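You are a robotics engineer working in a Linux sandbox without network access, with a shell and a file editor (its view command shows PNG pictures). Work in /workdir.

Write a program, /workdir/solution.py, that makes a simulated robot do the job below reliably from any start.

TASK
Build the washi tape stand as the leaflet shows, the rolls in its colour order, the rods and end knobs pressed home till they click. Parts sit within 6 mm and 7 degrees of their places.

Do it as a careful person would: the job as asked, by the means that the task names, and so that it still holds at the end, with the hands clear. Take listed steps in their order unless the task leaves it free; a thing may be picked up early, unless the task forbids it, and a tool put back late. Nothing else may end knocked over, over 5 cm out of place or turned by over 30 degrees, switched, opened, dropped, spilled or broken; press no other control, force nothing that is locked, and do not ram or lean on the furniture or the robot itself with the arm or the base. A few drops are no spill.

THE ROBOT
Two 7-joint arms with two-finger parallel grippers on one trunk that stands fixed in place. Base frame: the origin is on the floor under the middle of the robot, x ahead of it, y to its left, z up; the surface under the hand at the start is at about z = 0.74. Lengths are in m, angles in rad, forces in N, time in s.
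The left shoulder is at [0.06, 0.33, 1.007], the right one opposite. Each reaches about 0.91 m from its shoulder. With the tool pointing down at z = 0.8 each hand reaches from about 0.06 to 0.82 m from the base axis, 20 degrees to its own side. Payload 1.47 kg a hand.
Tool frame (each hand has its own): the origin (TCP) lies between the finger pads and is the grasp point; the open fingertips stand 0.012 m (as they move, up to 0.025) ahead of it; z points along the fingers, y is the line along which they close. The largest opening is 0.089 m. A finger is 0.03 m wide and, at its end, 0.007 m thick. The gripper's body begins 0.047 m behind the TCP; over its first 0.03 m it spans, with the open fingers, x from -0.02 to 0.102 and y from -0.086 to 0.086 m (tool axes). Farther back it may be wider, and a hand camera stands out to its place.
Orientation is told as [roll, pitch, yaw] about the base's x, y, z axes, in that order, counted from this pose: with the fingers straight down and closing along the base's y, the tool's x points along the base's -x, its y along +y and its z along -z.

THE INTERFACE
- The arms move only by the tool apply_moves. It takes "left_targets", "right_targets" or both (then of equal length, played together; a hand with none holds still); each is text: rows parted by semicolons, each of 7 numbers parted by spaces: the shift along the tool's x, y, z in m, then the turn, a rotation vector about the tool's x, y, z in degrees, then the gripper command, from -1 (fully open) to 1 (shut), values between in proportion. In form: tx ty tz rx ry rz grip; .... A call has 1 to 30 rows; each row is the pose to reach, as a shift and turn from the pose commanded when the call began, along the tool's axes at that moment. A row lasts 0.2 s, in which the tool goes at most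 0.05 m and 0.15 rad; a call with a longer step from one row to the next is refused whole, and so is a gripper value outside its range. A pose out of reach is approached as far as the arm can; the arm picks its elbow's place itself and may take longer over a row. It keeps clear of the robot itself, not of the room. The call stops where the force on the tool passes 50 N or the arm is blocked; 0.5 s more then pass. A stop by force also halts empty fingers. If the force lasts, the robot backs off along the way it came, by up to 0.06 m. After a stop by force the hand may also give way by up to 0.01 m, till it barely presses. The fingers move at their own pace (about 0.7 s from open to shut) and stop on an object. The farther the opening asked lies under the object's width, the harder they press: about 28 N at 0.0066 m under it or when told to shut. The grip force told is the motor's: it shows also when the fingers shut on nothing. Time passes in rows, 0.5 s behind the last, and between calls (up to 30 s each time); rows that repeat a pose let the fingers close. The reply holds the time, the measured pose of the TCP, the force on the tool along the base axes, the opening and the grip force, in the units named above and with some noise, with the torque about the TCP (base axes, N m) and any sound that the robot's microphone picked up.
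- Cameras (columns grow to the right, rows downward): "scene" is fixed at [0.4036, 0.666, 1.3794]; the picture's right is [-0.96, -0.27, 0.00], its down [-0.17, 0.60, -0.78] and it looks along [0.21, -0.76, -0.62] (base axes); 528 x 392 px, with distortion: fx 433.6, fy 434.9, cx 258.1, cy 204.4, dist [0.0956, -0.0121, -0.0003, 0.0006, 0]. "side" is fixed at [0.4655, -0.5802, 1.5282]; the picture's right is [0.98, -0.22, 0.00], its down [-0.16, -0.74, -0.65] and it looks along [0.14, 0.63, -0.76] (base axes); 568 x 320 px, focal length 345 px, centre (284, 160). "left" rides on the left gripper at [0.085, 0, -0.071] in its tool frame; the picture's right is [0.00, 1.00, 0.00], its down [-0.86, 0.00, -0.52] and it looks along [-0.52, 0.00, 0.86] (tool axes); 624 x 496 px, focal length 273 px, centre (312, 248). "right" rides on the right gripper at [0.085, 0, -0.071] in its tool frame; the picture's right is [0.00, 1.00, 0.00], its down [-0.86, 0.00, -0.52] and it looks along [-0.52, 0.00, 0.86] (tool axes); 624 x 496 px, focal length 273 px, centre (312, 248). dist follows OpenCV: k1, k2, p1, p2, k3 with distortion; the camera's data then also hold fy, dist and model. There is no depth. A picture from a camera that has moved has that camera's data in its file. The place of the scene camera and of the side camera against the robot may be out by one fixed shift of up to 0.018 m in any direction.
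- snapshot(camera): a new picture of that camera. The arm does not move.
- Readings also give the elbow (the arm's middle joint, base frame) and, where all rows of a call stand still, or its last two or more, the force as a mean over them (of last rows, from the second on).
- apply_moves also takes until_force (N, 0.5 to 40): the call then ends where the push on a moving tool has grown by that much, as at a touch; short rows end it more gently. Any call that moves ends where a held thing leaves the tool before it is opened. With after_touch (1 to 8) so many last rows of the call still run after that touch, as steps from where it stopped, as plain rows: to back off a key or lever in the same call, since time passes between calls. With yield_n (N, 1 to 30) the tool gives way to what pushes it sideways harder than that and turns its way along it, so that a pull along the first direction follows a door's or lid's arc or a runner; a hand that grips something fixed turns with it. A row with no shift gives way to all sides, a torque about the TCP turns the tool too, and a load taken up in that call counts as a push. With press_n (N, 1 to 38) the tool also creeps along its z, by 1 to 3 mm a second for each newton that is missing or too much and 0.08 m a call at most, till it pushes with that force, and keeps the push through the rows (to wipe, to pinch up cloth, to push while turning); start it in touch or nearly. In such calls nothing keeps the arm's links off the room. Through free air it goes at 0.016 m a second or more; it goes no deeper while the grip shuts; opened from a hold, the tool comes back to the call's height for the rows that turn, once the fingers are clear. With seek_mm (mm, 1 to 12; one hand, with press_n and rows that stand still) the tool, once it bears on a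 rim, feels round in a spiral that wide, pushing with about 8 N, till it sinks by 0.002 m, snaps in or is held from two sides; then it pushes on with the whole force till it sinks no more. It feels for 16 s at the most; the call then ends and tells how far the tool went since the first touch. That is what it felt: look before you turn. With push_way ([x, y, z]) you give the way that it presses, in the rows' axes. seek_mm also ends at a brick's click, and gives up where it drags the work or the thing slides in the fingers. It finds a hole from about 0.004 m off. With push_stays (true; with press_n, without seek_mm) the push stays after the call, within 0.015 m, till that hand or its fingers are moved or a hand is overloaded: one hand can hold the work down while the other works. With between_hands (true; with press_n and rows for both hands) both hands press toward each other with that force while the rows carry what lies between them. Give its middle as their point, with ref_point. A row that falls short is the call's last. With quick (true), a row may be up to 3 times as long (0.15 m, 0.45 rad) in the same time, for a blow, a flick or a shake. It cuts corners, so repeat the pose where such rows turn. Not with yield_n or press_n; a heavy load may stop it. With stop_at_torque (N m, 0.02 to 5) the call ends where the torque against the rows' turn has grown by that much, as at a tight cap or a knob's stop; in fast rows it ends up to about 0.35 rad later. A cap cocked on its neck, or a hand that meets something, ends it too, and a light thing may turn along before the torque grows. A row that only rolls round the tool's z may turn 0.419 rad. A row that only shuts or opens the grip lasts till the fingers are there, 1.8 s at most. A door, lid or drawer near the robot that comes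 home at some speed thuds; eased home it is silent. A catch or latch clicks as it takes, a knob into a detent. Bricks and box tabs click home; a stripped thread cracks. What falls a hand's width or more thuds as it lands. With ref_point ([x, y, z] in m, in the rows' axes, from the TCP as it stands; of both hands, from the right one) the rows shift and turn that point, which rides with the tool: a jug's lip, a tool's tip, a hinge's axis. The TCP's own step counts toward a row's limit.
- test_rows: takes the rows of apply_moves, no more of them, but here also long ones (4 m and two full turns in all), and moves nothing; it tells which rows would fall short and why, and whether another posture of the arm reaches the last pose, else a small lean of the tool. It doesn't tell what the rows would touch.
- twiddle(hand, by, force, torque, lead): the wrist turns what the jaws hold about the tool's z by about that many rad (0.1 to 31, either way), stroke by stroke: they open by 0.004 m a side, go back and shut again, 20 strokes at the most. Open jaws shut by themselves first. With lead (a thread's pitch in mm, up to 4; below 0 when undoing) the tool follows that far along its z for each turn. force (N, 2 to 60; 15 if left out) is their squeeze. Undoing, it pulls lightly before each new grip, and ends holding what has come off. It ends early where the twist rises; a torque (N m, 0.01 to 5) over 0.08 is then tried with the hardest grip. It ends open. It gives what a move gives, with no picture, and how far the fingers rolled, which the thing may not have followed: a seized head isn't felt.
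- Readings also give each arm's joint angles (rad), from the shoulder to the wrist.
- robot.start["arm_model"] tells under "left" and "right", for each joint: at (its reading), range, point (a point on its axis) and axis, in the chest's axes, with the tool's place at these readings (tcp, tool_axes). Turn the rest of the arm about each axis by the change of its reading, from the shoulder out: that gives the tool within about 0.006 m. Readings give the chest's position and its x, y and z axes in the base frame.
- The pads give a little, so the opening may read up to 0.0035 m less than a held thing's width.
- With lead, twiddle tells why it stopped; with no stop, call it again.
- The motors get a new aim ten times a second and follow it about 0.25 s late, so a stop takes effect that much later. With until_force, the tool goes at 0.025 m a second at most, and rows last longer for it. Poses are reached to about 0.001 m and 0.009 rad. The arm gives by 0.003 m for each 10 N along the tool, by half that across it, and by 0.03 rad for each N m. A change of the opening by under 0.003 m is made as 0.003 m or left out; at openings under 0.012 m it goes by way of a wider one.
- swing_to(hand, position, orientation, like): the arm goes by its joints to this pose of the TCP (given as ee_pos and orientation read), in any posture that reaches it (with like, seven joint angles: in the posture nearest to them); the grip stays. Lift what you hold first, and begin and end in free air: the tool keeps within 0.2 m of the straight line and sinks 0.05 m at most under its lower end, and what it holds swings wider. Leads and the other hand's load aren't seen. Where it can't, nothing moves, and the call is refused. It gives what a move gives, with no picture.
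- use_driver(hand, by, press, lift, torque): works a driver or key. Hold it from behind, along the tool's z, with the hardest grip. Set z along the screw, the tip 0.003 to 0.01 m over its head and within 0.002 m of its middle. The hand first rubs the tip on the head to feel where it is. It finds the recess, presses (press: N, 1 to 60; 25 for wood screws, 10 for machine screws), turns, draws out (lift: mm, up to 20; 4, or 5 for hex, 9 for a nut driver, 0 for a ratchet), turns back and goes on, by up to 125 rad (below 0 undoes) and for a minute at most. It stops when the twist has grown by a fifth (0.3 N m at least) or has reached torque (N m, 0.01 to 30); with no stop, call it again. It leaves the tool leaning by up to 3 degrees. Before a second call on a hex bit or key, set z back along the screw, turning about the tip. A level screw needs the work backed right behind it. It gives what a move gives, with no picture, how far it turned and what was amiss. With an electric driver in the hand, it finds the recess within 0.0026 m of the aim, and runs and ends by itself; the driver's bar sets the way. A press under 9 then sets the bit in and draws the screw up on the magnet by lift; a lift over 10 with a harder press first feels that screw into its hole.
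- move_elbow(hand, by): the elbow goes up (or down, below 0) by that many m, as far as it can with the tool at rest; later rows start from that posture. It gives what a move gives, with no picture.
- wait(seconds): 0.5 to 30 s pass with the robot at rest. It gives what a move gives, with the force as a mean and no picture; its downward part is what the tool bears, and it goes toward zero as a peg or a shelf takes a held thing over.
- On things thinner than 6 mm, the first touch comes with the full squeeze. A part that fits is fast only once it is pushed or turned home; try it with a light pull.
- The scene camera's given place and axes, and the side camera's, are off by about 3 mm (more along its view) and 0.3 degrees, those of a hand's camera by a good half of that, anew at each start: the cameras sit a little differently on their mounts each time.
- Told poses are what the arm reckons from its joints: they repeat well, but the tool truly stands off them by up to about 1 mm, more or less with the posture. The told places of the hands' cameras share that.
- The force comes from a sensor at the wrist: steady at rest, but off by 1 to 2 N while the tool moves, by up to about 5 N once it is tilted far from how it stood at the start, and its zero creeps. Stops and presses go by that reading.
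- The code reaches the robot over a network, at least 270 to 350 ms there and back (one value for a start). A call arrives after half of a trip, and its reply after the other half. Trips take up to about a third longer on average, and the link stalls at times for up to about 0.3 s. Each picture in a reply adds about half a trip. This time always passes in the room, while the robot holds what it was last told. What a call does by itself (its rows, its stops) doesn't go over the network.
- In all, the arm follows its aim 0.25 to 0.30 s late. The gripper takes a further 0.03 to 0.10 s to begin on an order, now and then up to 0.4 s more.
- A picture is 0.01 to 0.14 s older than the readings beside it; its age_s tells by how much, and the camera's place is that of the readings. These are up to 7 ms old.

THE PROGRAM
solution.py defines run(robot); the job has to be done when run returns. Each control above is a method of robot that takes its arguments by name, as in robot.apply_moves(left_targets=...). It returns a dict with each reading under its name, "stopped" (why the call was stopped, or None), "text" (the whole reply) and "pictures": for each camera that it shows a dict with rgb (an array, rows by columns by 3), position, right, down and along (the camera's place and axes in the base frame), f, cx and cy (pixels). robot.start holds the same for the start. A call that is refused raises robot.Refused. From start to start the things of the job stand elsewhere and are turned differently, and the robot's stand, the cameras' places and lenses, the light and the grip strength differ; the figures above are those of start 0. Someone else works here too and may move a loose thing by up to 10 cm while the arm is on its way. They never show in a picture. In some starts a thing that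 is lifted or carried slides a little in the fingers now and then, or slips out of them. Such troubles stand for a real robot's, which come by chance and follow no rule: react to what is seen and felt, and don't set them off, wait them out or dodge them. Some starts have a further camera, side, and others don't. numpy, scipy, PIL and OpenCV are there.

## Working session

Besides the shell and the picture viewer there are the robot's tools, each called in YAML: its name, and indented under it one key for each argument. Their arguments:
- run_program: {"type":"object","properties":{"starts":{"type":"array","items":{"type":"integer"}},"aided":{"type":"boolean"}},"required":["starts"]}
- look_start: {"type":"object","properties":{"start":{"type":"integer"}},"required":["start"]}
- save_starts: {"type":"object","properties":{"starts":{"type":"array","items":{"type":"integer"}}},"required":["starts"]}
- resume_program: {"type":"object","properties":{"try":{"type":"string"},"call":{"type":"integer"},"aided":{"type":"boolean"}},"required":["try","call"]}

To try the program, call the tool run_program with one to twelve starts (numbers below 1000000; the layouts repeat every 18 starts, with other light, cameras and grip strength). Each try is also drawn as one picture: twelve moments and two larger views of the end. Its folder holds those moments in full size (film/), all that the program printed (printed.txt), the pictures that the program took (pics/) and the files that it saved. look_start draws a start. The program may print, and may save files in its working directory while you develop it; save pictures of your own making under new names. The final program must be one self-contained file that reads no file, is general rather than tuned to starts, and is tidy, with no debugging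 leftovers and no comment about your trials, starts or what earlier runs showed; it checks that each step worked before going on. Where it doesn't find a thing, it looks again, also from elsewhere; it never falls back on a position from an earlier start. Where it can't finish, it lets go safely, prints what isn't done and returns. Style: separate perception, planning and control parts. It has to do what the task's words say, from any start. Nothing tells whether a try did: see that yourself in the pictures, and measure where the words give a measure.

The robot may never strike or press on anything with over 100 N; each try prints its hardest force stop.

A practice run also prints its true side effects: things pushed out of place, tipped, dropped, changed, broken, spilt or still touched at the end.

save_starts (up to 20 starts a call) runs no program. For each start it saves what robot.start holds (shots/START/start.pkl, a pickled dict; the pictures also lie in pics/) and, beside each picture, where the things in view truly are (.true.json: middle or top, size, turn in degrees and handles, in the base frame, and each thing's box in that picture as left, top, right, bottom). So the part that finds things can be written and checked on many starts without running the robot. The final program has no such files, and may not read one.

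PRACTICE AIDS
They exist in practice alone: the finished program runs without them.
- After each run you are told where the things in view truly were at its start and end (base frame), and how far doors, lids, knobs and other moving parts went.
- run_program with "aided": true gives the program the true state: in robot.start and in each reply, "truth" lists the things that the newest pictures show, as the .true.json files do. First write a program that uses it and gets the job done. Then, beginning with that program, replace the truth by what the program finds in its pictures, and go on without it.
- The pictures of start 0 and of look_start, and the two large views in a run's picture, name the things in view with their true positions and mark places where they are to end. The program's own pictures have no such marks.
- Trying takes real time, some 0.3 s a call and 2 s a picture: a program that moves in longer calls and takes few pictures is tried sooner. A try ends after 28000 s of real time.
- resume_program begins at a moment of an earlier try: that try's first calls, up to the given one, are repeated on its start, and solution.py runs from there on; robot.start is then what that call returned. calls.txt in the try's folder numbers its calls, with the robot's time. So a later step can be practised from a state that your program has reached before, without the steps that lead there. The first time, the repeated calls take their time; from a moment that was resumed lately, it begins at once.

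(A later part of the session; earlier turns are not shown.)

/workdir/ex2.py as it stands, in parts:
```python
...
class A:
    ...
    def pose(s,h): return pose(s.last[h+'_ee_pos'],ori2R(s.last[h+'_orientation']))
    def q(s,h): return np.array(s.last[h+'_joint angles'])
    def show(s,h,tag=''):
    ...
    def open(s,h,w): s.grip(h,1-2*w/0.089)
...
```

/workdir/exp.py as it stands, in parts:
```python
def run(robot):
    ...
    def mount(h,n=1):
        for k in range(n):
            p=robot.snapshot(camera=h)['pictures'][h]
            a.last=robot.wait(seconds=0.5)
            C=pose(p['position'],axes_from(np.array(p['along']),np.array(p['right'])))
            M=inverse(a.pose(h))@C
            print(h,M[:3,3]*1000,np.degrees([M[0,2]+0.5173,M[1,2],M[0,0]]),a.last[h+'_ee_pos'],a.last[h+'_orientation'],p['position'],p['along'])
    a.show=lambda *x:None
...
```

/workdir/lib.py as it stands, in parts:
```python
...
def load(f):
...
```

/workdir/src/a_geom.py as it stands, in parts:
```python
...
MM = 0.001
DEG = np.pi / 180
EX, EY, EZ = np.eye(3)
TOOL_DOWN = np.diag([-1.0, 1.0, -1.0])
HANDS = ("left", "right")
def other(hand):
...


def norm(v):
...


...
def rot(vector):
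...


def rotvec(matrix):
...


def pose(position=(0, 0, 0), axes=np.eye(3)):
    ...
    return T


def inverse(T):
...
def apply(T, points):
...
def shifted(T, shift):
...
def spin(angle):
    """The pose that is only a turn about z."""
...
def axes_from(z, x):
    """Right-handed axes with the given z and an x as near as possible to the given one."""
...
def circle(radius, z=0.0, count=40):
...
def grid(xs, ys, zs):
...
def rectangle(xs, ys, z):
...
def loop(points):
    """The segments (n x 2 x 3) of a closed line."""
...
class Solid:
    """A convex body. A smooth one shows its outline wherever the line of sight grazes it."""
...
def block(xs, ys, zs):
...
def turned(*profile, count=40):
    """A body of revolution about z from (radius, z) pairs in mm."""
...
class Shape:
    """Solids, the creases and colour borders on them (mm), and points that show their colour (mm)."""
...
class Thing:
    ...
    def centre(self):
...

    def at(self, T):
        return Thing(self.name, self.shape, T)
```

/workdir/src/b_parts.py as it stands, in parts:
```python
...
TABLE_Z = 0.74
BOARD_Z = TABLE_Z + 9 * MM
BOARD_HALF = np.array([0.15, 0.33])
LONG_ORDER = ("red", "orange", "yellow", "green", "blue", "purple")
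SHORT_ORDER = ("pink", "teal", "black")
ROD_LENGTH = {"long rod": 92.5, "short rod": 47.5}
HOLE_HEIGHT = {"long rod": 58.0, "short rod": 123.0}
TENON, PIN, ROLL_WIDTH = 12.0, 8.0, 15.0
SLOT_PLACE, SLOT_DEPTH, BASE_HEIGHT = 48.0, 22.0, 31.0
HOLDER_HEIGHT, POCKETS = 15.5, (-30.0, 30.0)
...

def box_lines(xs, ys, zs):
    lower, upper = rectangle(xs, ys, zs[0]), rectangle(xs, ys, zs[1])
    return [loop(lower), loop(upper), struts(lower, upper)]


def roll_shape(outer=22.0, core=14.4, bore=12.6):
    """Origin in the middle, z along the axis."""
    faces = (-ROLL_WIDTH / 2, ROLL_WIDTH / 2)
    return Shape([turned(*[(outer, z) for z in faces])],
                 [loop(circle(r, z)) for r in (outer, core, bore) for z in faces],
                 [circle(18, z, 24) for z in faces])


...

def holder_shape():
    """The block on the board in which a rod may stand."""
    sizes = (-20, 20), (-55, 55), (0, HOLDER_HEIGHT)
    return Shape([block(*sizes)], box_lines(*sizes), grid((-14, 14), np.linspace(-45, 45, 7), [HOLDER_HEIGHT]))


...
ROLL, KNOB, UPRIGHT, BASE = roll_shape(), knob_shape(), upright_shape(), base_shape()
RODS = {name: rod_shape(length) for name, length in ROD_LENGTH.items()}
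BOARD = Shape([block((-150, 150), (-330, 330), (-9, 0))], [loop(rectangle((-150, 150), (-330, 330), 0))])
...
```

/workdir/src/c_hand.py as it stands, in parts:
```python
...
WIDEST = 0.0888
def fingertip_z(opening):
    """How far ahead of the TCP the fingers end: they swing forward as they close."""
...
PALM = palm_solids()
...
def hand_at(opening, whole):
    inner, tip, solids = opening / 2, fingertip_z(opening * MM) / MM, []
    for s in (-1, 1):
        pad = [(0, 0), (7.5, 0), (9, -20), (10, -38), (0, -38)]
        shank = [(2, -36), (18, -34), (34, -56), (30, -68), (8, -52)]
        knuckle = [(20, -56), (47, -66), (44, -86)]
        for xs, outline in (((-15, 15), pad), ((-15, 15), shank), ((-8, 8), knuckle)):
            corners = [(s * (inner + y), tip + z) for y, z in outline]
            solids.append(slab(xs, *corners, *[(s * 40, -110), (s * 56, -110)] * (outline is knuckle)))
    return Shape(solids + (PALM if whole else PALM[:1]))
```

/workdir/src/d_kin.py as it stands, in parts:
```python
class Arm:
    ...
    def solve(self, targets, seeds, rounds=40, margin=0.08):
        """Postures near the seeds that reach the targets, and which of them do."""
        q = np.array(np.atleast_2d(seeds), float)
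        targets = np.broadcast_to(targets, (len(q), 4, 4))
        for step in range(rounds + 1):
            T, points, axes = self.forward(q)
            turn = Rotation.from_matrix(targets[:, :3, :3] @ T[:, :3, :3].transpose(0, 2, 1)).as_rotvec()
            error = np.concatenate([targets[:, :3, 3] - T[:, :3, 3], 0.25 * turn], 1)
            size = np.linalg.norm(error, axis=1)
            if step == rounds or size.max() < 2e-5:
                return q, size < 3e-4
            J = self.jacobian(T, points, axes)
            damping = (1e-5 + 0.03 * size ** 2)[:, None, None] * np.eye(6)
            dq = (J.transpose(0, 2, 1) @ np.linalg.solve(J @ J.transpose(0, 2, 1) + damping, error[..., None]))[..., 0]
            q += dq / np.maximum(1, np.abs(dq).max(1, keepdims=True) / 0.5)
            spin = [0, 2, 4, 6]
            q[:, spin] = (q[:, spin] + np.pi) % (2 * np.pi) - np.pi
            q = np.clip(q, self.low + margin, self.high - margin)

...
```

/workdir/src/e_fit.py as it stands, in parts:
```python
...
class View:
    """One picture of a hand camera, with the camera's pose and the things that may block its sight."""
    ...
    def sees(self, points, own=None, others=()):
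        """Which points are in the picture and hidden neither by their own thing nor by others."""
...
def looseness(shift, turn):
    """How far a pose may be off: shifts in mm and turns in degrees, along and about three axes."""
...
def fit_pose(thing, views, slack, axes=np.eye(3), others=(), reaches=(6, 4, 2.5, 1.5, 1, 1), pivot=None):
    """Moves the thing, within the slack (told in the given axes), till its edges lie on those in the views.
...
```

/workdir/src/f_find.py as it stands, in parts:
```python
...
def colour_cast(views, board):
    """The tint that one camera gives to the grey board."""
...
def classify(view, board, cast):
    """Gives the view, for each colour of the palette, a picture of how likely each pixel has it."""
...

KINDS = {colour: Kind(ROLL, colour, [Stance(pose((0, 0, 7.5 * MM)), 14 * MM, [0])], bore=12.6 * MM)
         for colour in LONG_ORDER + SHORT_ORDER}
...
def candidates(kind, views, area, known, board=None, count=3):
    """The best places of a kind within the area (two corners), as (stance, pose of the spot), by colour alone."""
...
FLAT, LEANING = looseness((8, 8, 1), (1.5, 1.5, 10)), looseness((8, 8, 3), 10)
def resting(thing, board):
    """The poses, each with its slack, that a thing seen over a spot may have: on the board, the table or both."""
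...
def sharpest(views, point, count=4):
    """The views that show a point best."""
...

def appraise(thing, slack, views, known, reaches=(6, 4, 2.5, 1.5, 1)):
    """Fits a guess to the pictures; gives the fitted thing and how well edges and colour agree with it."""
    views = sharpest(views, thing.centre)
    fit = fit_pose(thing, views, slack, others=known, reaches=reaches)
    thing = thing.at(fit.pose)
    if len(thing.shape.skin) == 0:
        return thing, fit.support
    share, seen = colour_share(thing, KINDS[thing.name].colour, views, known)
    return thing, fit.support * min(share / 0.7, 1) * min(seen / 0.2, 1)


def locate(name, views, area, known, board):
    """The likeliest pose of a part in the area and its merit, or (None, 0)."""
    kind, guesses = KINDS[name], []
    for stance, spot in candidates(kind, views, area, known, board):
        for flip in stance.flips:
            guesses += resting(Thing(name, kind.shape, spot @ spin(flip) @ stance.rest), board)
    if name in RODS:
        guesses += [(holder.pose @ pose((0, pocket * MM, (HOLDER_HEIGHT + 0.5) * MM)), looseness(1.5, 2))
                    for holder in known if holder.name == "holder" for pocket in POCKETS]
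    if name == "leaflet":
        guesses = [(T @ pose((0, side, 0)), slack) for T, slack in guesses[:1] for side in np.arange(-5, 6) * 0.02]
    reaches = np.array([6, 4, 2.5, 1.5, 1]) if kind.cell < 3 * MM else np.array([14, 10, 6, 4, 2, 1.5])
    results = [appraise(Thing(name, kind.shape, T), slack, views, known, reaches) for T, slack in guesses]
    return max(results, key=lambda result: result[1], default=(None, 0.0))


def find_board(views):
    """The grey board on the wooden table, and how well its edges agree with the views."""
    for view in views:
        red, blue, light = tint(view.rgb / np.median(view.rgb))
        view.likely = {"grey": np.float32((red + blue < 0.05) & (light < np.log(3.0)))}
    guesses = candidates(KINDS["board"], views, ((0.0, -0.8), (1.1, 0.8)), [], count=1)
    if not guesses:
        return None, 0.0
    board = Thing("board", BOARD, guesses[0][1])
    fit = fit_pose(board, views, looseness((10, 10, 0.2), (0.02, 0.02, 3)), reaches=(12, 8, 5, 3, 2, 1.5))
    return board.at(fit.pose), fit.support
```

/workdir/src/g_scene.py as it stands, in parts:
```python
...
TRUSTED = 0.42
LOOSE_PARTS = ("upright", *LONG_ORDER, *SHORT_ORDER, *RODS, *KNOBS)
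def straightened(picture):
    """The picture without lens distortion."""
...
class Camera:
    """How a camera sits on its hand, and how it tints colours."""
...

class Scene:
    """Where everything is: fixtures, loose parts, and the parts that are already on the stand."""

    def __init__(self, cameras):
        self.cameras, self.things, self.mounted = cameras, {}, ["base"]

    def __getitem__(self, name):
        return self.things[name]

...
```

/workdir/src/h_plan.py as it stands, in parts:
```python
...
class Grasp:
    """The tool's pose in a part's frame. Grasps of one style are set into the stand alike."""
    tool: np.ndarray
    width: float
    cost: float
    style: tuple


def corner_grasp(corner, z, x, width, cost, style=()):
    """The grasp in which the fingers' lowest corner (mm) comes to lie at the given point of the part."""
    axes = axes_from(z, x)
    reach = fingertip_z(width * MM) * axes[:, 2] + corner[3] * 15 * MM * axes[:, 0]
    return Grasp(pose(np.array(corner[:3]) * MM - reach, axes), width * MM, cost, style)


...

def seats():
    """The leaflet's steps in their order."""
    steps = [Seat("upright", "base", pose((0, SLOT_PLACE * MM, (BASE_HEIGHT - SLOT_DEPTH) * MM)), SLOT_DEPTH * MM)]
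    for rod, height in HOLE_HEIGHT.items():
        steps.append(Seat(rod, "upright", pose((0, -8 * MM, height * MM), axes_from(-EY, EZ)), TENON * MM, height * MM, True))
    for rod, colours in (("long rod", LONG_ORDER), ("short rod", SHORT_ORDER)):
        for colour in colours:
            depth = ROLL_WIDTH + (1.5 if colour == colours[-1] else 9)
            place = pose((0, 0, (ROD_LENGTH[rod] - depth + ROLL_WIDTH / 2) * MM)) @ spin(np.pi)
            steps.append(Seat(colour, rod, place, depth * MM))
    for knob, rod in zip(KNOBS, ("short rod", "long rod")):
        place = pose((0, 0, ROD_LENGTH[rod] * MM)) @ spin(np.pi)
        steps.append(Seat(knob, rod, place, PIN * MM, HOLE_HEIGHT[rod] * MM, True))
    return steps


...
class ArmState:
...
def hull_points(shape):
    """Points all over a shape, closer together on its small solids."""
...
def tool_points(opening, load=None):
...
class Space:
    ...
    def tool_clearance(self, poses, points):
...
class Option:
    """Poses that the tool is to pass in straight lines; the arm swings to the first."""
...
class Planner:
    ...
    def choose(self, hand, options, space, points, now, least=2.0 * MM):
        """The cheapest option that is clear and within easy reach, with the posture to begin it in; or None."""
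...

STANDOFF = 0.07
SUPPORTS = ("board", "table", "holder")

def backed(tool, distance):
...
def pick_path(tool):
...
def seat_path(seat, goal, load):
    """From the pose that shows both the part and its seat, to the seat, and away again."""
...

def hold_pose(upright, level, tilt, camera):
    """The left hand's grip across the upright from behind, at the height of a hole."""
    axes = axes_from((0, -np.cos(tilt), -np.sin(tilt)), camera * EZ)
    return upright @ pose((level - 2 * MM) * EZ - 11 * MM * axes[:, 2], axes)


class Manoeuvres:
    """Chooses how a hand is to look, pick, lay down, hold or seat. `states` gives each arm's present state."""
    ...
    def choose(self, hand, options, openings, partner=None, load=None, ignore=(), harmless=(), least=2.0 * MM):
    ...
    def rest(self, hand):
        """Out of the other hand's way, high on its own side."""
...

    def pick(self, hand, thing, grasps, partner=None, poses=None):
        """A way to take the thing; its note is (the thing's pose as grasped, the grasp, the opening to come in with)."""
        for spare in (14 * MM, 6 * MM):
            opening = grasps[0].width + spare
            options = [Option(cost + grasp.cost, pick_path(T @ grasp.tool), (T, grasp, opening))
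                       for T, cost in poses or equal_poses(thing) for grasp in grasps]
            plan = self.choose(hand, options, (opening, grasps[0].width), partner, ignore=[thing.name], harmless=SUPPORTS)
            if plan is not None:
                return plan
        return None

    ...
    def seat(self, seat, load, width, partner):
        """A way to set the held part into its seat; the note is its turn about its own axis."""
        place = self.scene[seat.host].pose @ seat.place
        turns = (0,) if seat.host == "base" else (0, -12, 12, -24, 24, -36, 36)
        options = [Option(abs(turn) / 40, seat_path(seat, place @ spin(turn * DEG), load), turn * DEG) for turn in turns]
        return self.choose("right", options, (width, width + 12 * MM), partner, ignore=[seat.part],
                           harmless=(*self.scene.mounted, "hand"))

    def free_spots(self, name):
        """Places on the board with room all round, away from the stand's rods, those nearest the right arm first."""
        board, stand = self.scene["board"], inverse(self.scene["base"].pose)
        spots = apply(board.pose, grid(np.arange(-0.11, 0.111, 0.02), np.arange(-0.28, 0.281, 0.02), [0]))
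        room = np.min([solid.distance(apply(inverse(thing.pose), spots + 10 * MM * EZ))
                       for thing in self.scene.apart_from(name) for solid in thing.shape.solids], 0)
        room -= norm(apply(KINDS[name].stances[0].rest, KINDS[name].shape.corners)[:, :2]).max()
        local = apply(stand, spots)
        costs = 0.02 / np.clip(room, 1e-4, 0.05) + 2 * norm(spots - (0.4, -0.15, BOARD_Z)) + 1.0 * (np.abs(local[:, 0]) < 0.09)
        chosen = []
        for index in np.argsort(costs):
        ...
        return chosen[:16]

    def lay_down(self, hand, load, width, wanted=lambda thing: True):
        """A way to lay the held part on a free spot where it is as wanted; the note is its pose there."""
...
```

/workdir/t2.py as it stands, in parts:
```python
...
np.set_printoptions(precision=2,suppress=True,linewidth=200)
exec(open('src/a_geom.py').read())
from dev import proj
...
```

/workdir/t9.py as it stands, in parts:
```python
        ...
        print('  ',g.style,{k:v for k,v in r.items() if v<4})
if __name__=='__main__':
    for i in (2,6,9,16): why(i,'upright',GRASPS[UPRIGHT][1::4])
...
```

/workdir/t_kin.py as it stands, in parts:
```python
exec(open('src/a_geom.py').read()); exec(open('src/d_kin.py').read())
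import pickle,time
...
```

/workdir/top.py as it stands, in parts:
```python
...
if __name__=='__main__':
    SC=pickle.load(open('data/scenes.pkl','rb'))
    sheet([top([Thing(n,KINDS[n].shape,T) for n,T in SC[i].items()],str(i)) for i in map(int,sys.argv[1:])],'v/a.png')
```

```bash
cd /workdir; cp -r src /workdir/data/src_ctx3; python3 - <<'EOF'
import re
def sub(f,a,b,n=1):
    s=open(f).read(); assert s.count(a)>=1,(f,a); open(f,'w').write(s.replace(a,b) if n==0 else s.replace(a,b,n))

# ---- parts: plain constants
f='src/b_parts.py'
s=open(f).read()
a=s.index('def roll_shape'); b=s.index('def holder_shape')
s=s[:a]+'''def roll_shape():
    """Origin in the middle, z along the axis."""
    faces = (-ROLL_WIDTH / 2, ROLL_WIDTH / 2)
    return Shape([turned(*[(ROLL_RADIUS, z) for z in faces])],
                 [loop(circle(r, z)) for r in (ROLL_RADIUS, 14.4, BORE) for z in faces],
                 [circle(18, z, 24) for z in faces])


def rod_shape(length):
    """Origin at the shoulder, z from the tenon to the brass pin."""
    end = length + PIN
    solids = [turned((ROD_RADIUS, 0), (ROD_RADIUS, length - 2.5), (ROD_RADIUS - 2.5, length)),
              turned((5.8, -TENON), (6.8, 1 - TENON), (6.8, 2)),
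              turned((4.9, length - 2), (4.9, end - 1), (3.9, end))]
    lines = [circle(ROD_RADIUS, 0), circle(ROD_RADIUS, length - 2.5), circle(4.9, length)]
    return Shape(solids, map(loop, lines), [circle(ROD_RADIUS, z, 10) for z in np.linspace(5, length - 7, 6)])


def knob_shape():
    """Origin in the middle of the face with the hole, z toward the dome."""
    profile = [(KNOB_RADIUS - 1, 0), (KNOB_RADIUS, 1), (KNOB_RADIUS, 13.5), (14.9, 15.75), (11, KNOB_HEIGHT)]
    return Shape([turned(*profile)], skin=[circle(r, z, 12) for r, z in ((4, KNOB_HEIGHT), (11, KNOB_HEIGHT), (KNOB_RADIUS, 6))])


def upright_shape():
    """Origin in the middle of the foot, z up its length; the holes open toward -y."""
    arc = np.linspace(0, np.pi / 2, 7)
    side = np.vstack([[25, 0], np.column_stack([13 + 12 * np.cos(arc), 141 + 12 * np.sin(arc)])])
    x, z = np.vstack([side, side[::-1] * (-1, 1)]).T
    faces = [np.column_stack([x, np.full(len(x), y), z]) for y in (-8, 8)]
    rings = [circle(r)[:, [0, 2, 1]] + (0, -8, level) for r in (7.1, 9.2) for level in HOLE_HEIGHT.values()]
    return Shape([Solid(np.vstack(faces) * MM, smooth=True)], map(loop, faces + rings),
                 grid((-17, 17), (-8, 8), np.linspace(12, 138, 10)))


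def base_shape():
    """Origin in the middle of the underside; the slot lies toward +y."""
    sizes = (-50, 50), (-80, 80), (0, BASE_HEIGHT)
    slot = rectangle((-25.3, 25.3), (SLOT_PLACE - 8.25, SLOT_PLACE + 8.25), BASE_HEIGHT)
    return Shape([block(*sizes)], box_lines(*sizes) + [loop(slot)],
                 grid(np.linspace(-40, 40, 5), (-70, -45, -20, 5, 28, 69), [BASE_HEIGHT]))


'''+s[b:]
s=s.replace("TENON, PIN, ROLL_WIDTH = 12.0, 8.0, 15.0\n","ROD_RADIUS, TENON, PIN = 12.0, 12.0, 8.0\nROLL_RADIUS, BORE, ROLL_WIDTH = 22.0, 12.6, 15.0\nKNOB_RADIUS, KNOB_HEIGHT, UPRIGHT_WIDTH = 16.8, 16.0, 50.0\n")
open(f,'w').write(s)
sub('src/c_hand.py','    return Shape(solids + (PALM if whole else PALM[:1]))\n\n\n','    return Shape(solids + (PALM if whole else PALM[:1]))\n\n\n')
s=open('src/d_kin.py').read().lstrip('\n'); open('src/d_kin.py','w').write(s)
s=open('src/c_hand.py').read().rstrip('\n')+'\n\n\n'; open('src/c_hand.py','w').write(s)
sub('src/d_kin.py','''            spin = [0, 2, 4, 6]
            q[:, spin] = (q[:, spin] + np.pi) % (2 * np.pi) - np.pi
''','''            q[:, ::2] = (q[:, ::2] + np.pi) % (2 * np.pi) - np.pi
''')

# ---- geometry: assemblies
sub('src/a_geom.py','''    def at(self, T):
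        return Thing(self.name, self.shape, T)
''','''    def at(self, T):
        return Thing(self.name, self.shape, T)


def joined(things):
    """One shape made of several things."""
    return Shape([Solid(apply(thing.pose, solid.corners), solid.smooth) for thing in things for solid in thing.shape.solids],
                 [apply(thing.pose, thing.shape.lines) / MM for thing in things])
''')

# ---- finding
f='src/f_find.py'
sub(f,'bore=12.6 * MM','bore=BORE * MM')
s=open(f).read()
a=s.index('def locate'); b=s.index('def find_board')
s=s[:a]+'''def levelled(thing, guess, views, known):
    """The thing fitted once more, with the height and the level of the guess, which rests flat."""
    axes = rot(rotvec(thing.pose[:3, :3] @ guess.pose[:3, :3].T) * EZ) @ guess.pose[:3, :3]
    thing = thing.at(pose(np.append(thing.centre[:2], guess.centre[2]) - axes @ thing.shape.centre, axes))
    slack = looseness((3, 3, 0.002), (0.002, 0.002, 3))
    return thing.at(fit_pose(thing, sharpest(views, thing.centre), slack, others=known, reaches=(4, 3, 2, 2)).pose)


def best_guess(name, guesses, views, known):
    """Of the guessed poses, each with its slack, the one that fits best and its merit; or (None, 0)."""
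    kind, best = KINDS[name], (None, 0.0)
    reaches = (6, 4, 2.5, 1.5, 1) if kind.cell < 3 * MM else (14, 10, 6, 4, 2, 1.5)
    for T, slack in guesses:
        guess = Thing(name, kind.shape, T)
        thing, merit = appraise(guess, slack, views, known, reaches)
        if merit > best[1]:
            best = (levelled(thing, guess, views, known) if slack is FLAT else thing), merit
    return best


def locate(name, views, area, known, board, guesses=()):
    """The likeliest pose of a part in the area and its merit, or (None, 0)."""
    kind, guesses = KINDS[name], list(guesses)
    for stance, spot in candidates(kind, views, area, known, board):
        for flip in stance.flips:
            guesses += resting(Thing(name, kind.shape, spot @ spin(flip) @ stance.rest), board)
    if name in RODS:
        guesses += [(holder.pose @ pose((0, pocket * MM, (HOLDER_HEIGHT + 0.5) * MM)), looseness(1.5, 2))
                    for holder in known if holder.name == "holder" for pocket in POCKETS]
    if name == "leaflet":
        guesses = [(T @ pose((0, side, 0)), slack) for T, slack in guesses[:1] for side in np.arange(-5, 6) * 0.02]
    return best_guess(name, guesses, views, known)


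'''+s[b:]
s=s.replace("def appraise(thing, slack, views, known, reaches=(6, 4, 2.5, 1.5, 1)):","def appraise(thing, slack, views, known, reaches=(6, 4, 2.5, 1.5, 1)):")
open(f,'w').write(s)

f='src/g_scene.py'
s=open(f).read()
s=s[:s.index('class Scene')]+'''def slack_of(thing):
    """How loosely to look for a thing that was seen before: one that rests flat will do so still."""
    return FLAT if np.abs(thing.pose[2, :3]).max() > np.cos(0.2 * DEG) else LEANING


def square(point, reach):
    return point[:2] - reach, point[:2] + reach


def measure_load(load, tool, view):
    """The held part's pose in the tool frame as the hand's own camera sees it, or None.

    Between flat fingers it can only shift along them and turn about the line in which they close.
    """
    view.screens = [screen for screen in view.screens if screen.name != load.name]
    slack, best = looseness((4, 0.5, 4), (0.7, 8, 0.7)), Fit(load.pose, 0.0, 0)
    pivot = apply(tool, (0, 0, 0.012))
    slips = sorted(product((0, -8, 8), (0, -8, 8), (0, -18, 18)), key=np.count_nonzero)
    for along, across, turn in slips:
        slip = pose((across * MM, 0, (12 + along) * MM), rot(turn * DEG * EY)) @ pose((0, 0, -0.012))
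        fit = fit_pose(load.at(tool @ slip @ load.pose), [view], slack, tool[:3, :3],
                       reaches=(14, 10, 7, 4, 2.5, 1.5, 1, 1), pivot=pivot)
        best = max(best, fit, key=lambda fit: fit.support * (fit.count > 60))
        if best.support > 0.62:
            break
    view.screens.append(load.at(best.pose))
    return load.at(inverse(tool) @ best.pose) if best.support > 0.35 else None


class Scene:
    """Where everything is: fixtures, loose parts, and the parts that are already on the stand."""

    def __init__(self, cameras):
        self.cameras, self.things = cameras, {}
        self.mounted = {"base": pose()}

    def __getitem__(self, name):
        return self.things[name]

    def put(self, thing):
        self.things[thing.name] = thing

    def apart_from(self, *names):
        return [thing for name, thing in self.things.items() if name not in (*names, "board")]

    def view(self, shot):
        camera = self.cameras[shot.hand]
        view = View(straightened(shot.picture), shot.tool @ camera.mount, shot.screens)
        if camera.cast is not None:
            classify(view, self["board"], camera.cast)
        return view

    def take_in_fixtures(self, shots):
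        """Finds the board, the leaflet, the base and the holder; tells whether all were found."""
        views = [self.view(shot) for shot in shots]
        board, support = find_board(views)
        if support < 0.3:
            return False
        self.put(board)
        for hand, camera in self.cameras.items():
            camera.cast = colour_cast([view for view, shot in zip(views, shots) if shot.hand == hand], board)
        views, middle = [self.view(shot) for shot in shots], board.centre[:2]
        for name, low, high in (("leaflet", (0.1, -0.45), (0.45, 0.45)), ("base", -BOARD_HALF, BOARD_HALF),
                                ("holder", -BOARD_HALF, BOARD_HALF)):
            thing, merit = locate(name, views, (middle + low, middle + high), self.apart_from(name), board)
            if merit < 0.3:
                return False
            self.put(thing)
        return True

    def work_area(self):
        return square(self["board"].centre, BOARD_HALF + (0.1, 0.16))

    def in_sight(self, thing, views):
        skin, others = apply(thing.pose, thing.shape.skin), self.apart_from(thing.name)
        return max(view.sees(skin, thing, others).mean() for view in views) > 0.22

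    def find(self, name, views, least=TRUSTED):
        """Looks for a part in the views, first near its last place; tells whether it is there."""
        searches = [(self.work_area(), [])]
        if name in self.things:
            last = self[name]
            searches.insert(0, (square(last.centre, last.shape.radius + 0.03), [(last.pose, slack_of(last))]))
        best = (None, 0.0)
        for area, guesses in searches:
            found = locate(name, views, area, self.apart_from(name), self["board"], guesses)
            best = max(best, found, key=lambda result: result[1])
            if best[1] > least + 0.1:
                break
        if best[1] > least:
            self.put(best[0])
        return best[1] > least

    def review(self, views, near=None, spare=()):
        """Brings the places of loose parts up to date where the views show them well."""
        for name in LOOSE_PARTS:
            thing = self.things.get(name)
            if name in (*self.mounted, *spare) or thing is None or (near is not None and norm(thing.centre - near) > 0.2):
                continue
            merit = 0.0
            if self.in_sight(thing, views):
                thing, merit = best_guess(name, [(thing.pose, slack_of(thing))], views, self.apart_from(name))
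            if merit > TRUSTED + 0.1:
                self.put(thing)
            else:
                self.find(name, views, TRUSTED + 0.15)

    def mount(self, seat):
        """Takes a part to be in its seat. A roll pushes those before it along the rod."""
        place = self.mounted[seat.host] @ seat.place
        for colours in (LONG_ORDER, SHORT_ORDER):
            for count, colour in enumerate(reversed(colours[:colours.index(seat.part)] if seat.part in colours else ()), 1):
                self.mounted[colour] = place @ pose((0, 0, -count * ROLL_WIDTH * MM))
        self.mounted[seat.part] = place
        self.place_stand(self["base"].pose)

    def place_stand(self, base):
        for name, place in self.mounted.items():
            self.put(Thing(name, KINDS[name].shape, base @ place))

    def measure_stand(self, view):
        """Fits the stand as built so far to a close view; tells whether it is about where it was."""
        firm = [name for name in self.mounted if KINDS[name].shape is not ROLL]
        stand = Thing("stand", joined([self[name].at(self.mounted[name]) for name in firm]), self["base"].pose)
        fit = fit_pose(stand, [view], looseness((5, 5, 1), (0.05, 0.05, 3)), others=self.apart_from(*firm),
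                       reaches=(12, 8, 6, 4, 2.5, 2))
        if fit.support > 0.3:
            self.place_stand(pose(np.append(fit.pose[:2, 3], BOARD_Z), axes_from(EZ, fit.pose[:3, 0])))
        return fit.support > 0.3

    def measure_seat(self, seat, view):
        """The pose that the part is to have in its seat, from a close view of the seat's mouth; or None."""
        if not self.measure_stand(view):
            return None
        host = self[seat.host]
        mouth = apply(host.pose @ seat.place, (0, 0, seat.nose + seat.depth))
        fit = fit_pose(host, [view], looseness(1.5, 0.5), others=self.apart_from(seat.host), reaches=(5, 4, 2.5, 1.5, 1, 1),
                       pivot=mouth)
        return fit.pose @ seat.place if fit.support > 0.3 else None

    def shows_mounted(self, name, view):
        """Whether the view shows the part on the stand."""
        self.measure_stand(view)
        thing, merit = appraise(self[name], looseness(3, 3), [view], self.apart_from(name), (10, 7, 4, 2.5, 1.5, 1))
        return merit > 0.3 and norm(thing.centre - self[name].centre) < 8 * MM


'''
open(f,'w').write(s)

f='src/h_plan.py'
s=open(f).read()
a=s.index('def corner_grasp'); b=s.index('def seats')
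s=s[:a]+'''def corner_grasp(corner, side, z, x, width, cost):
    """The grasp in which the fingertips' corner on the given side (-1 or 1; 0: their middle) lies at a point (mm)."""
    axes = axes_from(z, x)
    reach = fingertip_z(width * MM) * axes[:, 2] + side * 15 * MM * axes[:, 0]
    return Grasp(pose(np.array(corner) * MM - reach, axes), width * MM, cost)


def disc_grasps(foot, radius):
    """From above at 45 degrees: turned over, the hand then looks along the part's axis and stays above the base."""
    return [corner_grasp((0, 0, foot + lift), -1, (1, 0, -1), EZ, 2 * radius, cost) for lift, cost in ((1.8, 0), (4.5, 1))]


def rod_grasps(leans, stations, camera=1):
    """Across the rod; the hand leans toward the pin, and the camera is on the side of the pin unless told otherwise."""
    return [corner_grasp((-10, 0, station + 12 * np.sign(lean)), camera * np.sign(lean),
                         (-np.cos(lean * DEG), 0, -np.sin(lean * DEG)), camera * EZ, 2 * ROD_RADIUS,
                         abs(lean) / 100 + rank / 6) for lean in leans for rank, station in enumerate(stations)]


def end_grasps(length):
    """A short rod by its two ends, for which the hand may lean far away from what is beside it."""
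    return [corner_grasp((-depth, aside, (length + PIN - TENON) / 2), 0, -EX, camera * EY, TENON + length + PIN, 0.5)
            for depth, aside in ((9, 0), (6.5, -9), (6.5, 9)) for camera in (-1, 1)]


def upright_grasps(ways, face=1):
    """Across the width, from the face with the holes or the other; best with the camera toward the foot."""
    return [corner_grasp((0, 6 * face, station), camera * np.sign(lean), (0, face * np.cos(lean * DEG), -np.sin(lean * DEG)),
                         camera * EZ, UPRIGHT_WIDTH, cost + abs(station - 85) / 80)
            for lean, camera, cost in ways for station in (65, 85, 105, 125)]


def all_round(stations):
    return [grasp for camera in (-1, 1) for grasp in rod_grasps((0, -20, 20, -40, 40), stations, camera)]


# The grasps in which parts can be set into the stand, and further ones that serve to move them about.
GRASPS = {ROLL: disc_grasps(-ROLL_WIDTH / 2, ROLL_RADIUS), KNOB: disc_grasps(0, KNOB_RADIUS),
          UPRIGHT: upright_grasps(((45, -1, 0.0), (30, -1, 0.3), (15, -1, 0.8), (0, 1, 1.5), (12, 1, 1.7))),
          RODS["long rod"]: rod_grasps((0, 15, 28), (50, 66, 36)), RODS["short rod"]: rod_grasps((0, 15, 28), (26, 31))}
SPARE_GRASPS = {ROLL: [corner_grasp((0, 0, 2 - ROLL_WIDTH / 2), 0, -EZ, EX, 2 * ROLL_RADIUS, 0)],
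                KNOB: [corner_grasp((0, 0, 2), 0, -EZ, EX, 2 * KNOB_RADIUS, 0)],
                UPRIGHT: upright_grasps([(lean, camera, 0) for lean in (0, -30) for camera in (-1, 1)]),
                RODS["long rod"]: all_round((46, 26, 66)),
                RODS["short rod"]: all_round((24, 14, 34)) + end_grasps(ROD_LENGTH["short rod"])}
FINGERTIPS = corner_grasp((0, 0, 0), -1, (1, 0, -1), EZ, 0, 0)


def equal_poses(thing):
    """The poses that a part may be said to have without moving, as it is round, each with a cost."""
    T = thing.pose
    if thing.shape is UPRIGHT:
        return [(T, 0.0)]
    if thing.shape is ROLL and T[2, 2] < 0:
        T = T @ pose(axes=rot(np.pi * EX))
    if abs(T[2, 2]) < 0.7:
        T = pose(T[:3, 3], axes_from(T[:3, 2], EZ))
        return [(T @ spin(angle * DEG), abs(angle) / 40) for angle in range(-60, 61, 15)]
    return [(T @ spin(angle), 0.0) for angle in np.arange(24) * 15 * DEG]


def most_like(thing, T):
    """Of the poses that the part may be said to have, the one nearest to T."""
    if thing.shape is UPRIGHT:
        return thing.pose
    axis = thing.pose[:3, 2] * (np.sign(thing.pose[:3, 2] @ T[:3, 2]) if thing.shape is ROLL else 1)
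    return pose(thing.pose[:3, 3], axes_from(axis, T[:3, 0]))


@dataclass
class Seat:
    """Where a part goes: its pose in the frame of the part that takes it. It goes in along its own -z.

    It meets its host `depth` short of home. `level` is the height at which the upright has to be held meanwhile.
    """
    part: str
    host: str
    place: np.ndarray
    depth: float
    level: float = None
    snaps: bool = False

    @property
    def nose(self):
        """Where along its z the part's leading end is."""
        return KINDS[self.part].shape.corners[:, 2].min()


'''+s[b:]
s=s.replace('''    """The tool's pose in a part's frame. Grasps of one style are set into the stand alike."""
    tool: np.ndarray
    width: float
    cost: float
    style: tuple
''','''    """The tool's pose in a part's frame, and the part's width there."""
    tool: np.ndarray
    width: float
    cost: float
''')
a=s.index('    def pick(self'); b=s.index('    def free_spots')
s=s[:a]+'''    def pick(self, hand, thing, grasps, partner=None):
        """A way to take the thing; its note is (the thing's pose as grasped, the grasp, the opening to come in with)."""
        for spare in (14 * MM, 6 * MM):
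            plans = []
            for width in sorted({grasp.width for grasp in grasps}):
                options = [Option(cost + grasp.cost, pick_path(T @ grasp.tool), (T, grasp, width + spare))
                           for T, cost in equal_poses(thing) for grasp in grasps if grasp.width == width]
                plans.append(self.choose(hand, options, (width + spare, width), partner, ignore=[thing.name], harmless=SUPPORTS))
            if any(plans):
                return min(filter(None, plans), key=lambda plan: plan.cost)
        return None

    def is_clear(self, hand, poses, opening, ignore=(), harmless=()):
        space = self.planner.space(hand, self.states(other(hand)), ignore, harmless)
        return space.tool_clearance(poses, tool_points(opening)).min() > 0

    def hold(self, level):
        """The left hand on the upright; the note is the hand's tilt."""
        upright = self.scene["upright"].pose
        options = [Option(abs(tilt - 45) / 30, [backed(hold_pose(upright, level, tilt * DEG), back) for back in (STANDOFF, 0.03, 0)],
                          tilt * DEG) for tilt in (45, 35, 55, 65)]
        return self.choose("left", options, (HOLD_OPENING, UPRIGHT_WIDTH * MM), self.parked("right"), ignore=["upright"],
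                           harmless=self.scene.mounted)

    def holding(self, level):
        """The state that the left arm will have while it holds the upright, or None."""
        plan = self.hold(level)
        return plan and ArmState(self.planner.arms["left"].solve(plan.poses[-1], plan.posture)[0][0], UPRIGHT_WIDTH * MM)

    def parked(self, hand):
        """A state in which the arm is in nobody's way."""
        return ArmState(np.array([1.2 if hand == "left" else -1.2, -0.3, 0, 1.5, 0, 1.2, 0]), WIDEST)

    def seat(self, seat, load, width, partner):
        """A way to set the held part into its seat; the note is its turn about its own axis."""
        place = self.scene[seat.host].pose @ seat.place
        turns = (0,) if seat.host == "base" else (0, -12, 12, -24, 24, -36, 36)
        options = [Option(abs(turn) / 40, seat_path(seat, place @ spin(turn * DEG), load), turn * DEG) for turn in turns]
        return self.choose("right", options, (width, width + RELEASE), partner, ignore=[seat.part],
                           harmless=(*self.scene.mounted, "hand"))

    def seatable(self, seat, partner):
        """The grasps in which the part can be seated, with the cost of that added to their own."""
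        plans = [(grasp, self.seat(seat, inverse(grasp.tool), grasp.width, partner)) for grasp in GRASPS[KINDS[seat.part].shape]]
        return [replace(grasp, cost=grasp.cost + plan.cost) for grasp, plan in plans if plan is not None]

    def push(self, name):
        """A way to bring the shut fingertips to the outer end of a part on the stand; the note is their turn about it."""
        options = [Option(abs(turn) / 40, push_path(self.scene[name], turn * DEG), turn * DEG) for turn in (0, -15, 15, -30, 30)]
        return self.choose("right", options, [0.0], ignore=[name], harmless=(*self.scene.mounted, "hand"))

'''+s[b:]
s=s.replace('''def hold_pose(upright, level, tilt, camera):
    """The left hand's grip across the upright from behind, at the height of a hole."""
    axes = axes_from((0, -np.cos(tilt), -np.sin(tilt)), camera * EZ)
''','''def push_path(thing, turn):
    """From the pose that shows the part's outer end, to that end."""
    out = thing.pose[:3, 2]
    end = pose(apply(thing.pose, thing.shape.corners[:, 2].max() * EZ), axes_from(out, -EZ))
    tool = end @ spin(turn) @ FINGERTIPS.tool
    return [shifted(tool, 0.03 * out + 0.025 * EZ), shifted(tool, 0.02 * out), tool]


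def hold_pose(upright, level, tilt):
    """The left hand's grip across the upright from behind, at the height of a hole, with the camera below."""
    axes = axes_from((0, -np.cos(tilt), -np.sin(tilt)), -EZ)
''')
s=s.replace("STANDOFF = 0.07\n","STANDOFF, RELEASE, HOLD_OPENING = 0.07, 0.012, 0.07\n").replace("(width, width + 12 * MM)","(width, width + RELEASE)")
open(f,'w').write(s.rstrip('\n')+'\n\n\n')
EOF
cat > mk_scenes2.py <<'EOF'
from lib import *
SC=pickle.load(open('data/scenes.pkl','rb'))
for i in SC:
    S=SC[i]; b=Thing('board',BOARD,S['board'])
    for n,T in S.items():
        if n in('board',): continue
        t=Thing(n,KINDS[n].shape,T)
        P=apply(T,hull_points(t.shape)); loc=np.abs(apply(inverse(b.pose),P)[:,:2]); h=(P[:,2]-np.where((loc<BOARD_HALF-0.002).all(1),BOARD_Z,TABLE_Z)).min()
        if abs(h)<0.005 and n not in('long rod','leaflet'): S[n]=shifted(T,-h*EZ)
pickle.dump(SC,open('data/scenes.pkl','wb'))
EOF
python3 mk_scenes2.py
cat > t8.py <<'EOF'
from lib import *
SC=pickle.load(open('data/scenes.pkl','rb'))
def setup(i):
    st=pickle.load(open(f'shots/{i}/start.pkl','rb'))
    sc=Scene({h:Camera(st['pictures'][h],pose(st[h+'_ee_pos'],Rotation.from_euler('xyz',st[h+'_orientation']).as_matrix()@TOOL_DOWN)) for h in HANDS})
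    for n,T in SC[i].items(): sc.put(Thing(n,KINDS[n].shape,T))
    pl=Planner(st,sc); S={h:ArmState(np.array(st[h+'_joint angles']),WIDEST) for h in HANDS}
    return sc,pl,S,Manoeuvres(pl,S.get)
if __name__=='__main__':
  for i in map(int,sys.argv[1:]):
    t0=time.time(); sc,pl,S,M=setup(i); out=[]; rest={}
    for h in HANDS: rest[h]=S[h]=ArmState(M.rest(h).posture,WIDEST)
    held=None
    for s in seats():
        t=sc[s.part]
        if s.level: held=M.holding(s.level)
        G=M.seatable(s,held or rest['left'])
        p=M.pick('right',t,G,held); tag=''
        if p is None and held: p=M.pick('right',t,G); tag='P'
        if p is None:
            for h in HANDS[::-1]:
                p=M.pick(h,t,GRASPS[t.shape]+SPARE_GRASPS[t.shape]); tag='relay'+h[0]
                if p: 
                    del sc.things[s.part]
                    q=M.lay_down(h,t.at(inverse(p.note[1].tool)),p.note[1].width,lambda x:M.pick('right',x,G,M.parked('left')) is not None)
                    tag+='w%d'%(p.note[1].width/MM)+('' if q else '-NOLAY'); break
        out.append('%s:%s'%(s.part[:3],'XXX' if p is None else '%s%.1f%s'%(tag,p.cost,'n' if p.note[2]-p.note[1].width<0.01 else '')))
        sc.mount(s)
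    print(i,sc['base'].pose[:2,3].round(2),' '.join(out),'t=%.0f'%(time.time()-t0),flush=True)
EOF
export OMP_NUM_THREADS=1; (python3 t8.py 0 1 2 3 4 5 6 7 8 > /tmp/a.txt 2>&1 &  python3 t8.py 9 10 11 12 13 14 15 16 17 > /tmp/b.txt 2>&1; wait; cat /tmp/a.txt /tmp/b.txt)
```

```text
Still running in the background as job /tmp/bash_jobs.1000/2ea3d61c9b75 (pid 3553).
```

```bash
cat /tmp/a.txt /tmp/b.txt; ps aux | grep t8 | head
```

```text
0 [0.7  0.05] upr:5.1 lon:relaylw241.6 sho:relaylw242.7 red:3.4 ora:relayrw44-NOLAY2.8 yel:relayrw44-NOLAY1.3 gre:relayrw44-NOLAY1.6 blu:relayrw44-NOLAY1.3 pur:relayrw44-NOLAY2.3 pin:3.3 tea:relayrw44-NOLAY1.2 bla:relayrw44-NOLAY1.3 fir:3.6 sec:3.6 t=207
1 [0.45 0.1 ] upr:6.0 lon:P3.7 sho:relayrw242.8n red:3.2 ora:relayrw44-NOLAY2.0 yel:relayrw44-NOLAY1.3 gre:relayrw44-NOLAY6.6n blu:relayrw44-NOLAY1.5 pur:relayrw44-NOLAY1.8 pin:3.4 tea:relayrw44-NOLAY1.4 bla:relayrw44-NOLAY1.2 fir:3.5 sec:3.7 t=140
2 [0.55 0.1 ] upr:3.1 lon:P3.8 sho:relaylw241.8 red:3.6 ora:relayrw44-NOLAY2.1 yel:relayrw44-NOLAY1.3 gre:relayrw44-NOLAY2.0 blu:relayrw44-NOLAY1.2 pur:relayrw44-NOLAY2.1 pin:3.2 tea:relayrw44-NOLAY1.3 bla:relayrw44-NOLAY1.6 fir:3.5 sec:3.4 t=130
9 [0.45 0.1 ] upr:3.4 lon:P3.8 sho:4.7 red:3.8 ora:relayrw44-NOLAY2.1 yel:relayrw44-NOLAY1.5 gre:relayrw44-NOLAY1.4 blu:relayrw44-NOLAY1.3 pur:relayrw44-NOLAY1.8 pin:3.5 tea:relayrw44-NOLAY1.4 bla:relayrw44-NOLAY1.5 fir:3.5 sec:3.4 t=107
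10 [ 0.45 -0.  ] upr:3.8 lon:5.9 sho:P7.5n red:3.0 ora:relayrw44-NOLAY2.0 yel:relayrw44-NOLAY1.3 gre:relayrw44-NOLAY1.4 blu:relayrw44-NOLAY1.5 pur:relayrw44-NOLAY1.5 pin:3.1 tea:relayrw44-NOLAY1.4 bla:relayrw44-NOLAY1.7 fir:3.6 sec:3.2 t=125
11 [0.5  0.05] upr:4.8 lon:5.7 sho:relayrw673.4 red:3.4 ora:relayrw44-NOLAY1.7 yel:relayrw44-NOLAY1.3 gre:relayrw44-NOLAY1.4 blu:relayrw44-NOLAY1.5 pur:relayrw44-NOLAY1.5 pin:2.8 tea:relayrw44-NOLAY1.3 bla:relayrw44-NOLAY1.2 fir:3.2 sec:6.6 t=132
12 [0.45 0.  ] upr:3.8 lon:5.7 sho:relayrw242.7 red:3.0 ora:relayrw44-NOLAY2.0 yel:relayrw44-NOLAY1.5 gre:relayrw44-NOLAY1.5 blu:relayrw44-NOLAY1.4 pur:relayrw44-NOLAY1.7 pin:2.8 tea:relayrw44-NOLAY1.8 bla:relayrw44-NOLAY1.6 fir:3.6 sec:3.2 t=122
agent     3689  0.0  0.0   4320  2660 ?        S    18:16   0:00 grep t8
```

```bash
kill -- -$(cat /tmp/bash_jobs.1000/2ea3d61c9b75/pid); cd /workdir; python3 - <<'EOF'
f='src/h_plan.py'
s=open(f).read()
s=s.replace('''        return self.choose("right", options, (width, width + RELEASE), partner, ignore=[seat.part],''','''        return self.choose("right", options, (width, width + RELEASE), partner, ignore=(seat.part, *rolls_before(seat.part)),''')
open(f,'w').write(s)
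f='src/g_scene.py'
s=open(f).read()
s=s.replace('''        for colours in (LONG_ORDER, SHORT_ORDER):
            for count, colour in enumerate(reversed(colours[:colours.index(seat.part)] if seat.part in colours else ()), 1):
                self.mounted[colour] = place @ pose((0, 0, -count * ROLL_WIDTH * MM))
''','''        for count, colour in enumerate(reversed(rolls_before(seat.part)), 1):
            self.mounted[colour] = place @ pose((0, 0, -count * ROLL_WIDTH * MM))
''')
open(f,'w').write(s)
f='src/b_parts.py'
s=open(f).read()
s=s.replace('''def box_lines''','''def rolls_before(name):
    """The rolls that go on to the same rod ahead of this one."""
    return next((order[:order.index(name)] for order in (LONG_ORDER, SHORT_ORDER) if name in order), ())


def box_lines''')
open(f,'w').write(s)
EOF
export OMP_NUM_THREADS=1; (timeout 550 python3 t8.py 0 1 2 3 4 5 6 7 8 > /tmp/a.txt 2>&1 &  timeout 550 python3 t8.py 9 10 11 12 13 14 15 16 17 > /tmp/b.txt 2>&1; wait; cat /tmp/a.txt /tmp/b.txt)
```

```text
0 [0.7  0.05] upr:5.1 lon:relaylw241.6 sho:relaylw242.7 red:3.4 ora:P4.6 yel:3.4 gre:3.4 blu:3.1 pur:4.0 pin:3.3 tea:3.2 bla:3.2 fir:3.7 sec:3.6 t=114
1 [0.45 0.1 ] upr:6.0 lon:P3.7 sho:relayrw242.8n red:3.2 ora:P4.2 yel:3.2 gre:relayrw446.6n blu:3.4 pur:4.2 pin:3.4 tea:3.1 bla:3.0 fir:3.5 sec:3.7 t=76
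2 [0.55 0.1 ] upr:3.1 lon:P3.8 sho:relaylw241.8 red:3.6 ora:P3.8 yel:3.0 gre:3.7 blu:3.2 pur:3.8 pin:3.2 tea:2.9 bla:3.2 fir:3.5 sec:3.3 t=51
3 [0.55 0.1 ] upr:4.4 lon:P3.8 sho:relaylw242.7 red:3.4 ora:9.1 yel:3.0 gre:3.5 blu:3.6 pur:4.3 pin:3.2 tea:3.2 bla:3.0 fir:3.5 sec:3.4 t=58
4 [0.7  0.05] upr:3.6 lon:relaylw241.6 sho:4.2 red:3.7 ora:P3.9 yel:3.5 gre:3.7 blu:3.8 pur:3.9 pin:3.2 tea:3.1 bla:3.3 fir:3.4 sec:4.3 t=78
5 [0.6  0.05] upr:5.7 lon:P3.9 sho:3.3 red:3.2 ora:P4.2 yel:3.3 gre:P7.3 blu:3.0 pur:3.6 pin:3.2 tea:2.9 bla:2.8 fir:3.5 sec:3.8 t=43
6 [ 0.6  -0.05] upr:3.9 lon:4.6 sho:relayrw674.6 red:3.5 ora:2.9 yel:3.1 gre:2.9 blu:3.4 pur:3.6 pin:2.7 tea:3.7 bla:3.6 fir:3.1 sec:3.0 t=42
7 [ 0.55 -0.  ] upr:3.7 lon:5.0 sho:P3.2 red:3.3 ora:P3.8 yel:2.8 gre:2.9 blu:2.9 pur:P3.3 pin:2.9 tea:2.8 bla:3.0 fir:3.1 sec:8.7 t=38
8 [ 0.45 -0.05] upr:3.8 lon:4.5 sho:6.2n red:3.8 ora:3.0 yel:3.1 gre:3.4 blu:3.2 pur:P3.3 pin:2.8 tea:3.3 bla:2.8 fir:3.5 sec:3.0 t=29
9 [0.45 0.1 ] upr:3.4 lon:P3.8 sho:4.7 red:3.8 ora:P4.1 yel:3.3 gre:3.1 blu:3.3 pur:P3.5 pin:3.5 tea:3.1 bla:3.2 fir:3.8 sec:3.4 t=37
10 [ 0.45 -0.  ] upr:3.8 lon:5.9 sho:P7.5n red:3.0 ora:P4.9 yel:3.0 gre:3.0 blu:3.1 pur:4.1 pin:3.1 tea:3.0 bla:3.2 fir:3.6 sec:3.2 t=35
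11 [0.5  0.05] upr:4.8 lon:5.7 sho:relayrw673.4 red:3.4 ora:P4.1 yel:3.0 gre:3.2 blu:3.2 pur:3.5 pin:2.8 tea:2.9 bla:2.8 fir:3.2 sec:6.8 t=42
12 [0.45 0.  ] upr:3.8 lon:5.7 sho:relayrw242.7 red:3.0 ora:P5.1 yel:3.2 gre:3.1 blu:3.4 pur:5.1 pin:2.8 tea:3.6 bla:3.2 fir:3.6 sec:3.2 t=43
13 [0.5 0.1] upr:6.7 lon:P3.8 sho:3.8 red:3.5 ora:4.5 yel:3.1 gre:3.1 blu:3.2 pur:4.0 pin:3.0 tea:3.0 bla:2.9 fir:3.7 sec:3.5 t=31
14 [0.5 0.1] upr:4.3 lon:P3.6 sho:XXX red:3.2 ora:3.4 yel:3.1 gre:3.3 blu:relaylw441.2 pur:relaylw441.3 pin:3.1 tea:2.9 bla:2.9 fir:3.6 sec:3.4 t=80
15 [0.5  0.15] upr:4.0 lon:P4.1 sho:relaylw241.2 red:3.0 ora:P3.8 yel:3.2 gre:3.2 blu:3.5 pur:4.3 pin:3.5 tea:3.1 bla:2.9 fir:3.6 sec:3.5 t=49
16 [ 0.45 -0.  ] upr:3.8 lon:5.7 sho:relayrw244.6 red:3.5 ora:P3.4 yel:3.0 gre:3.0 blu:3.1 pur:3.6 pin:3.2 tea:3.0 bla:2.9 fir:3.8 sec:4.0 t=40
17 [0.6  0.15] upr:4.7 lon:relaylw241.7 sho:relaylw242.6 red:3.3 ora:3.7 yel:3.0 gre:3.7 blu:3.3 pur:4.5 pin:3.0 tea:3.3 bla:2.9 fir:3.5 sec:P4.1 t=108
```

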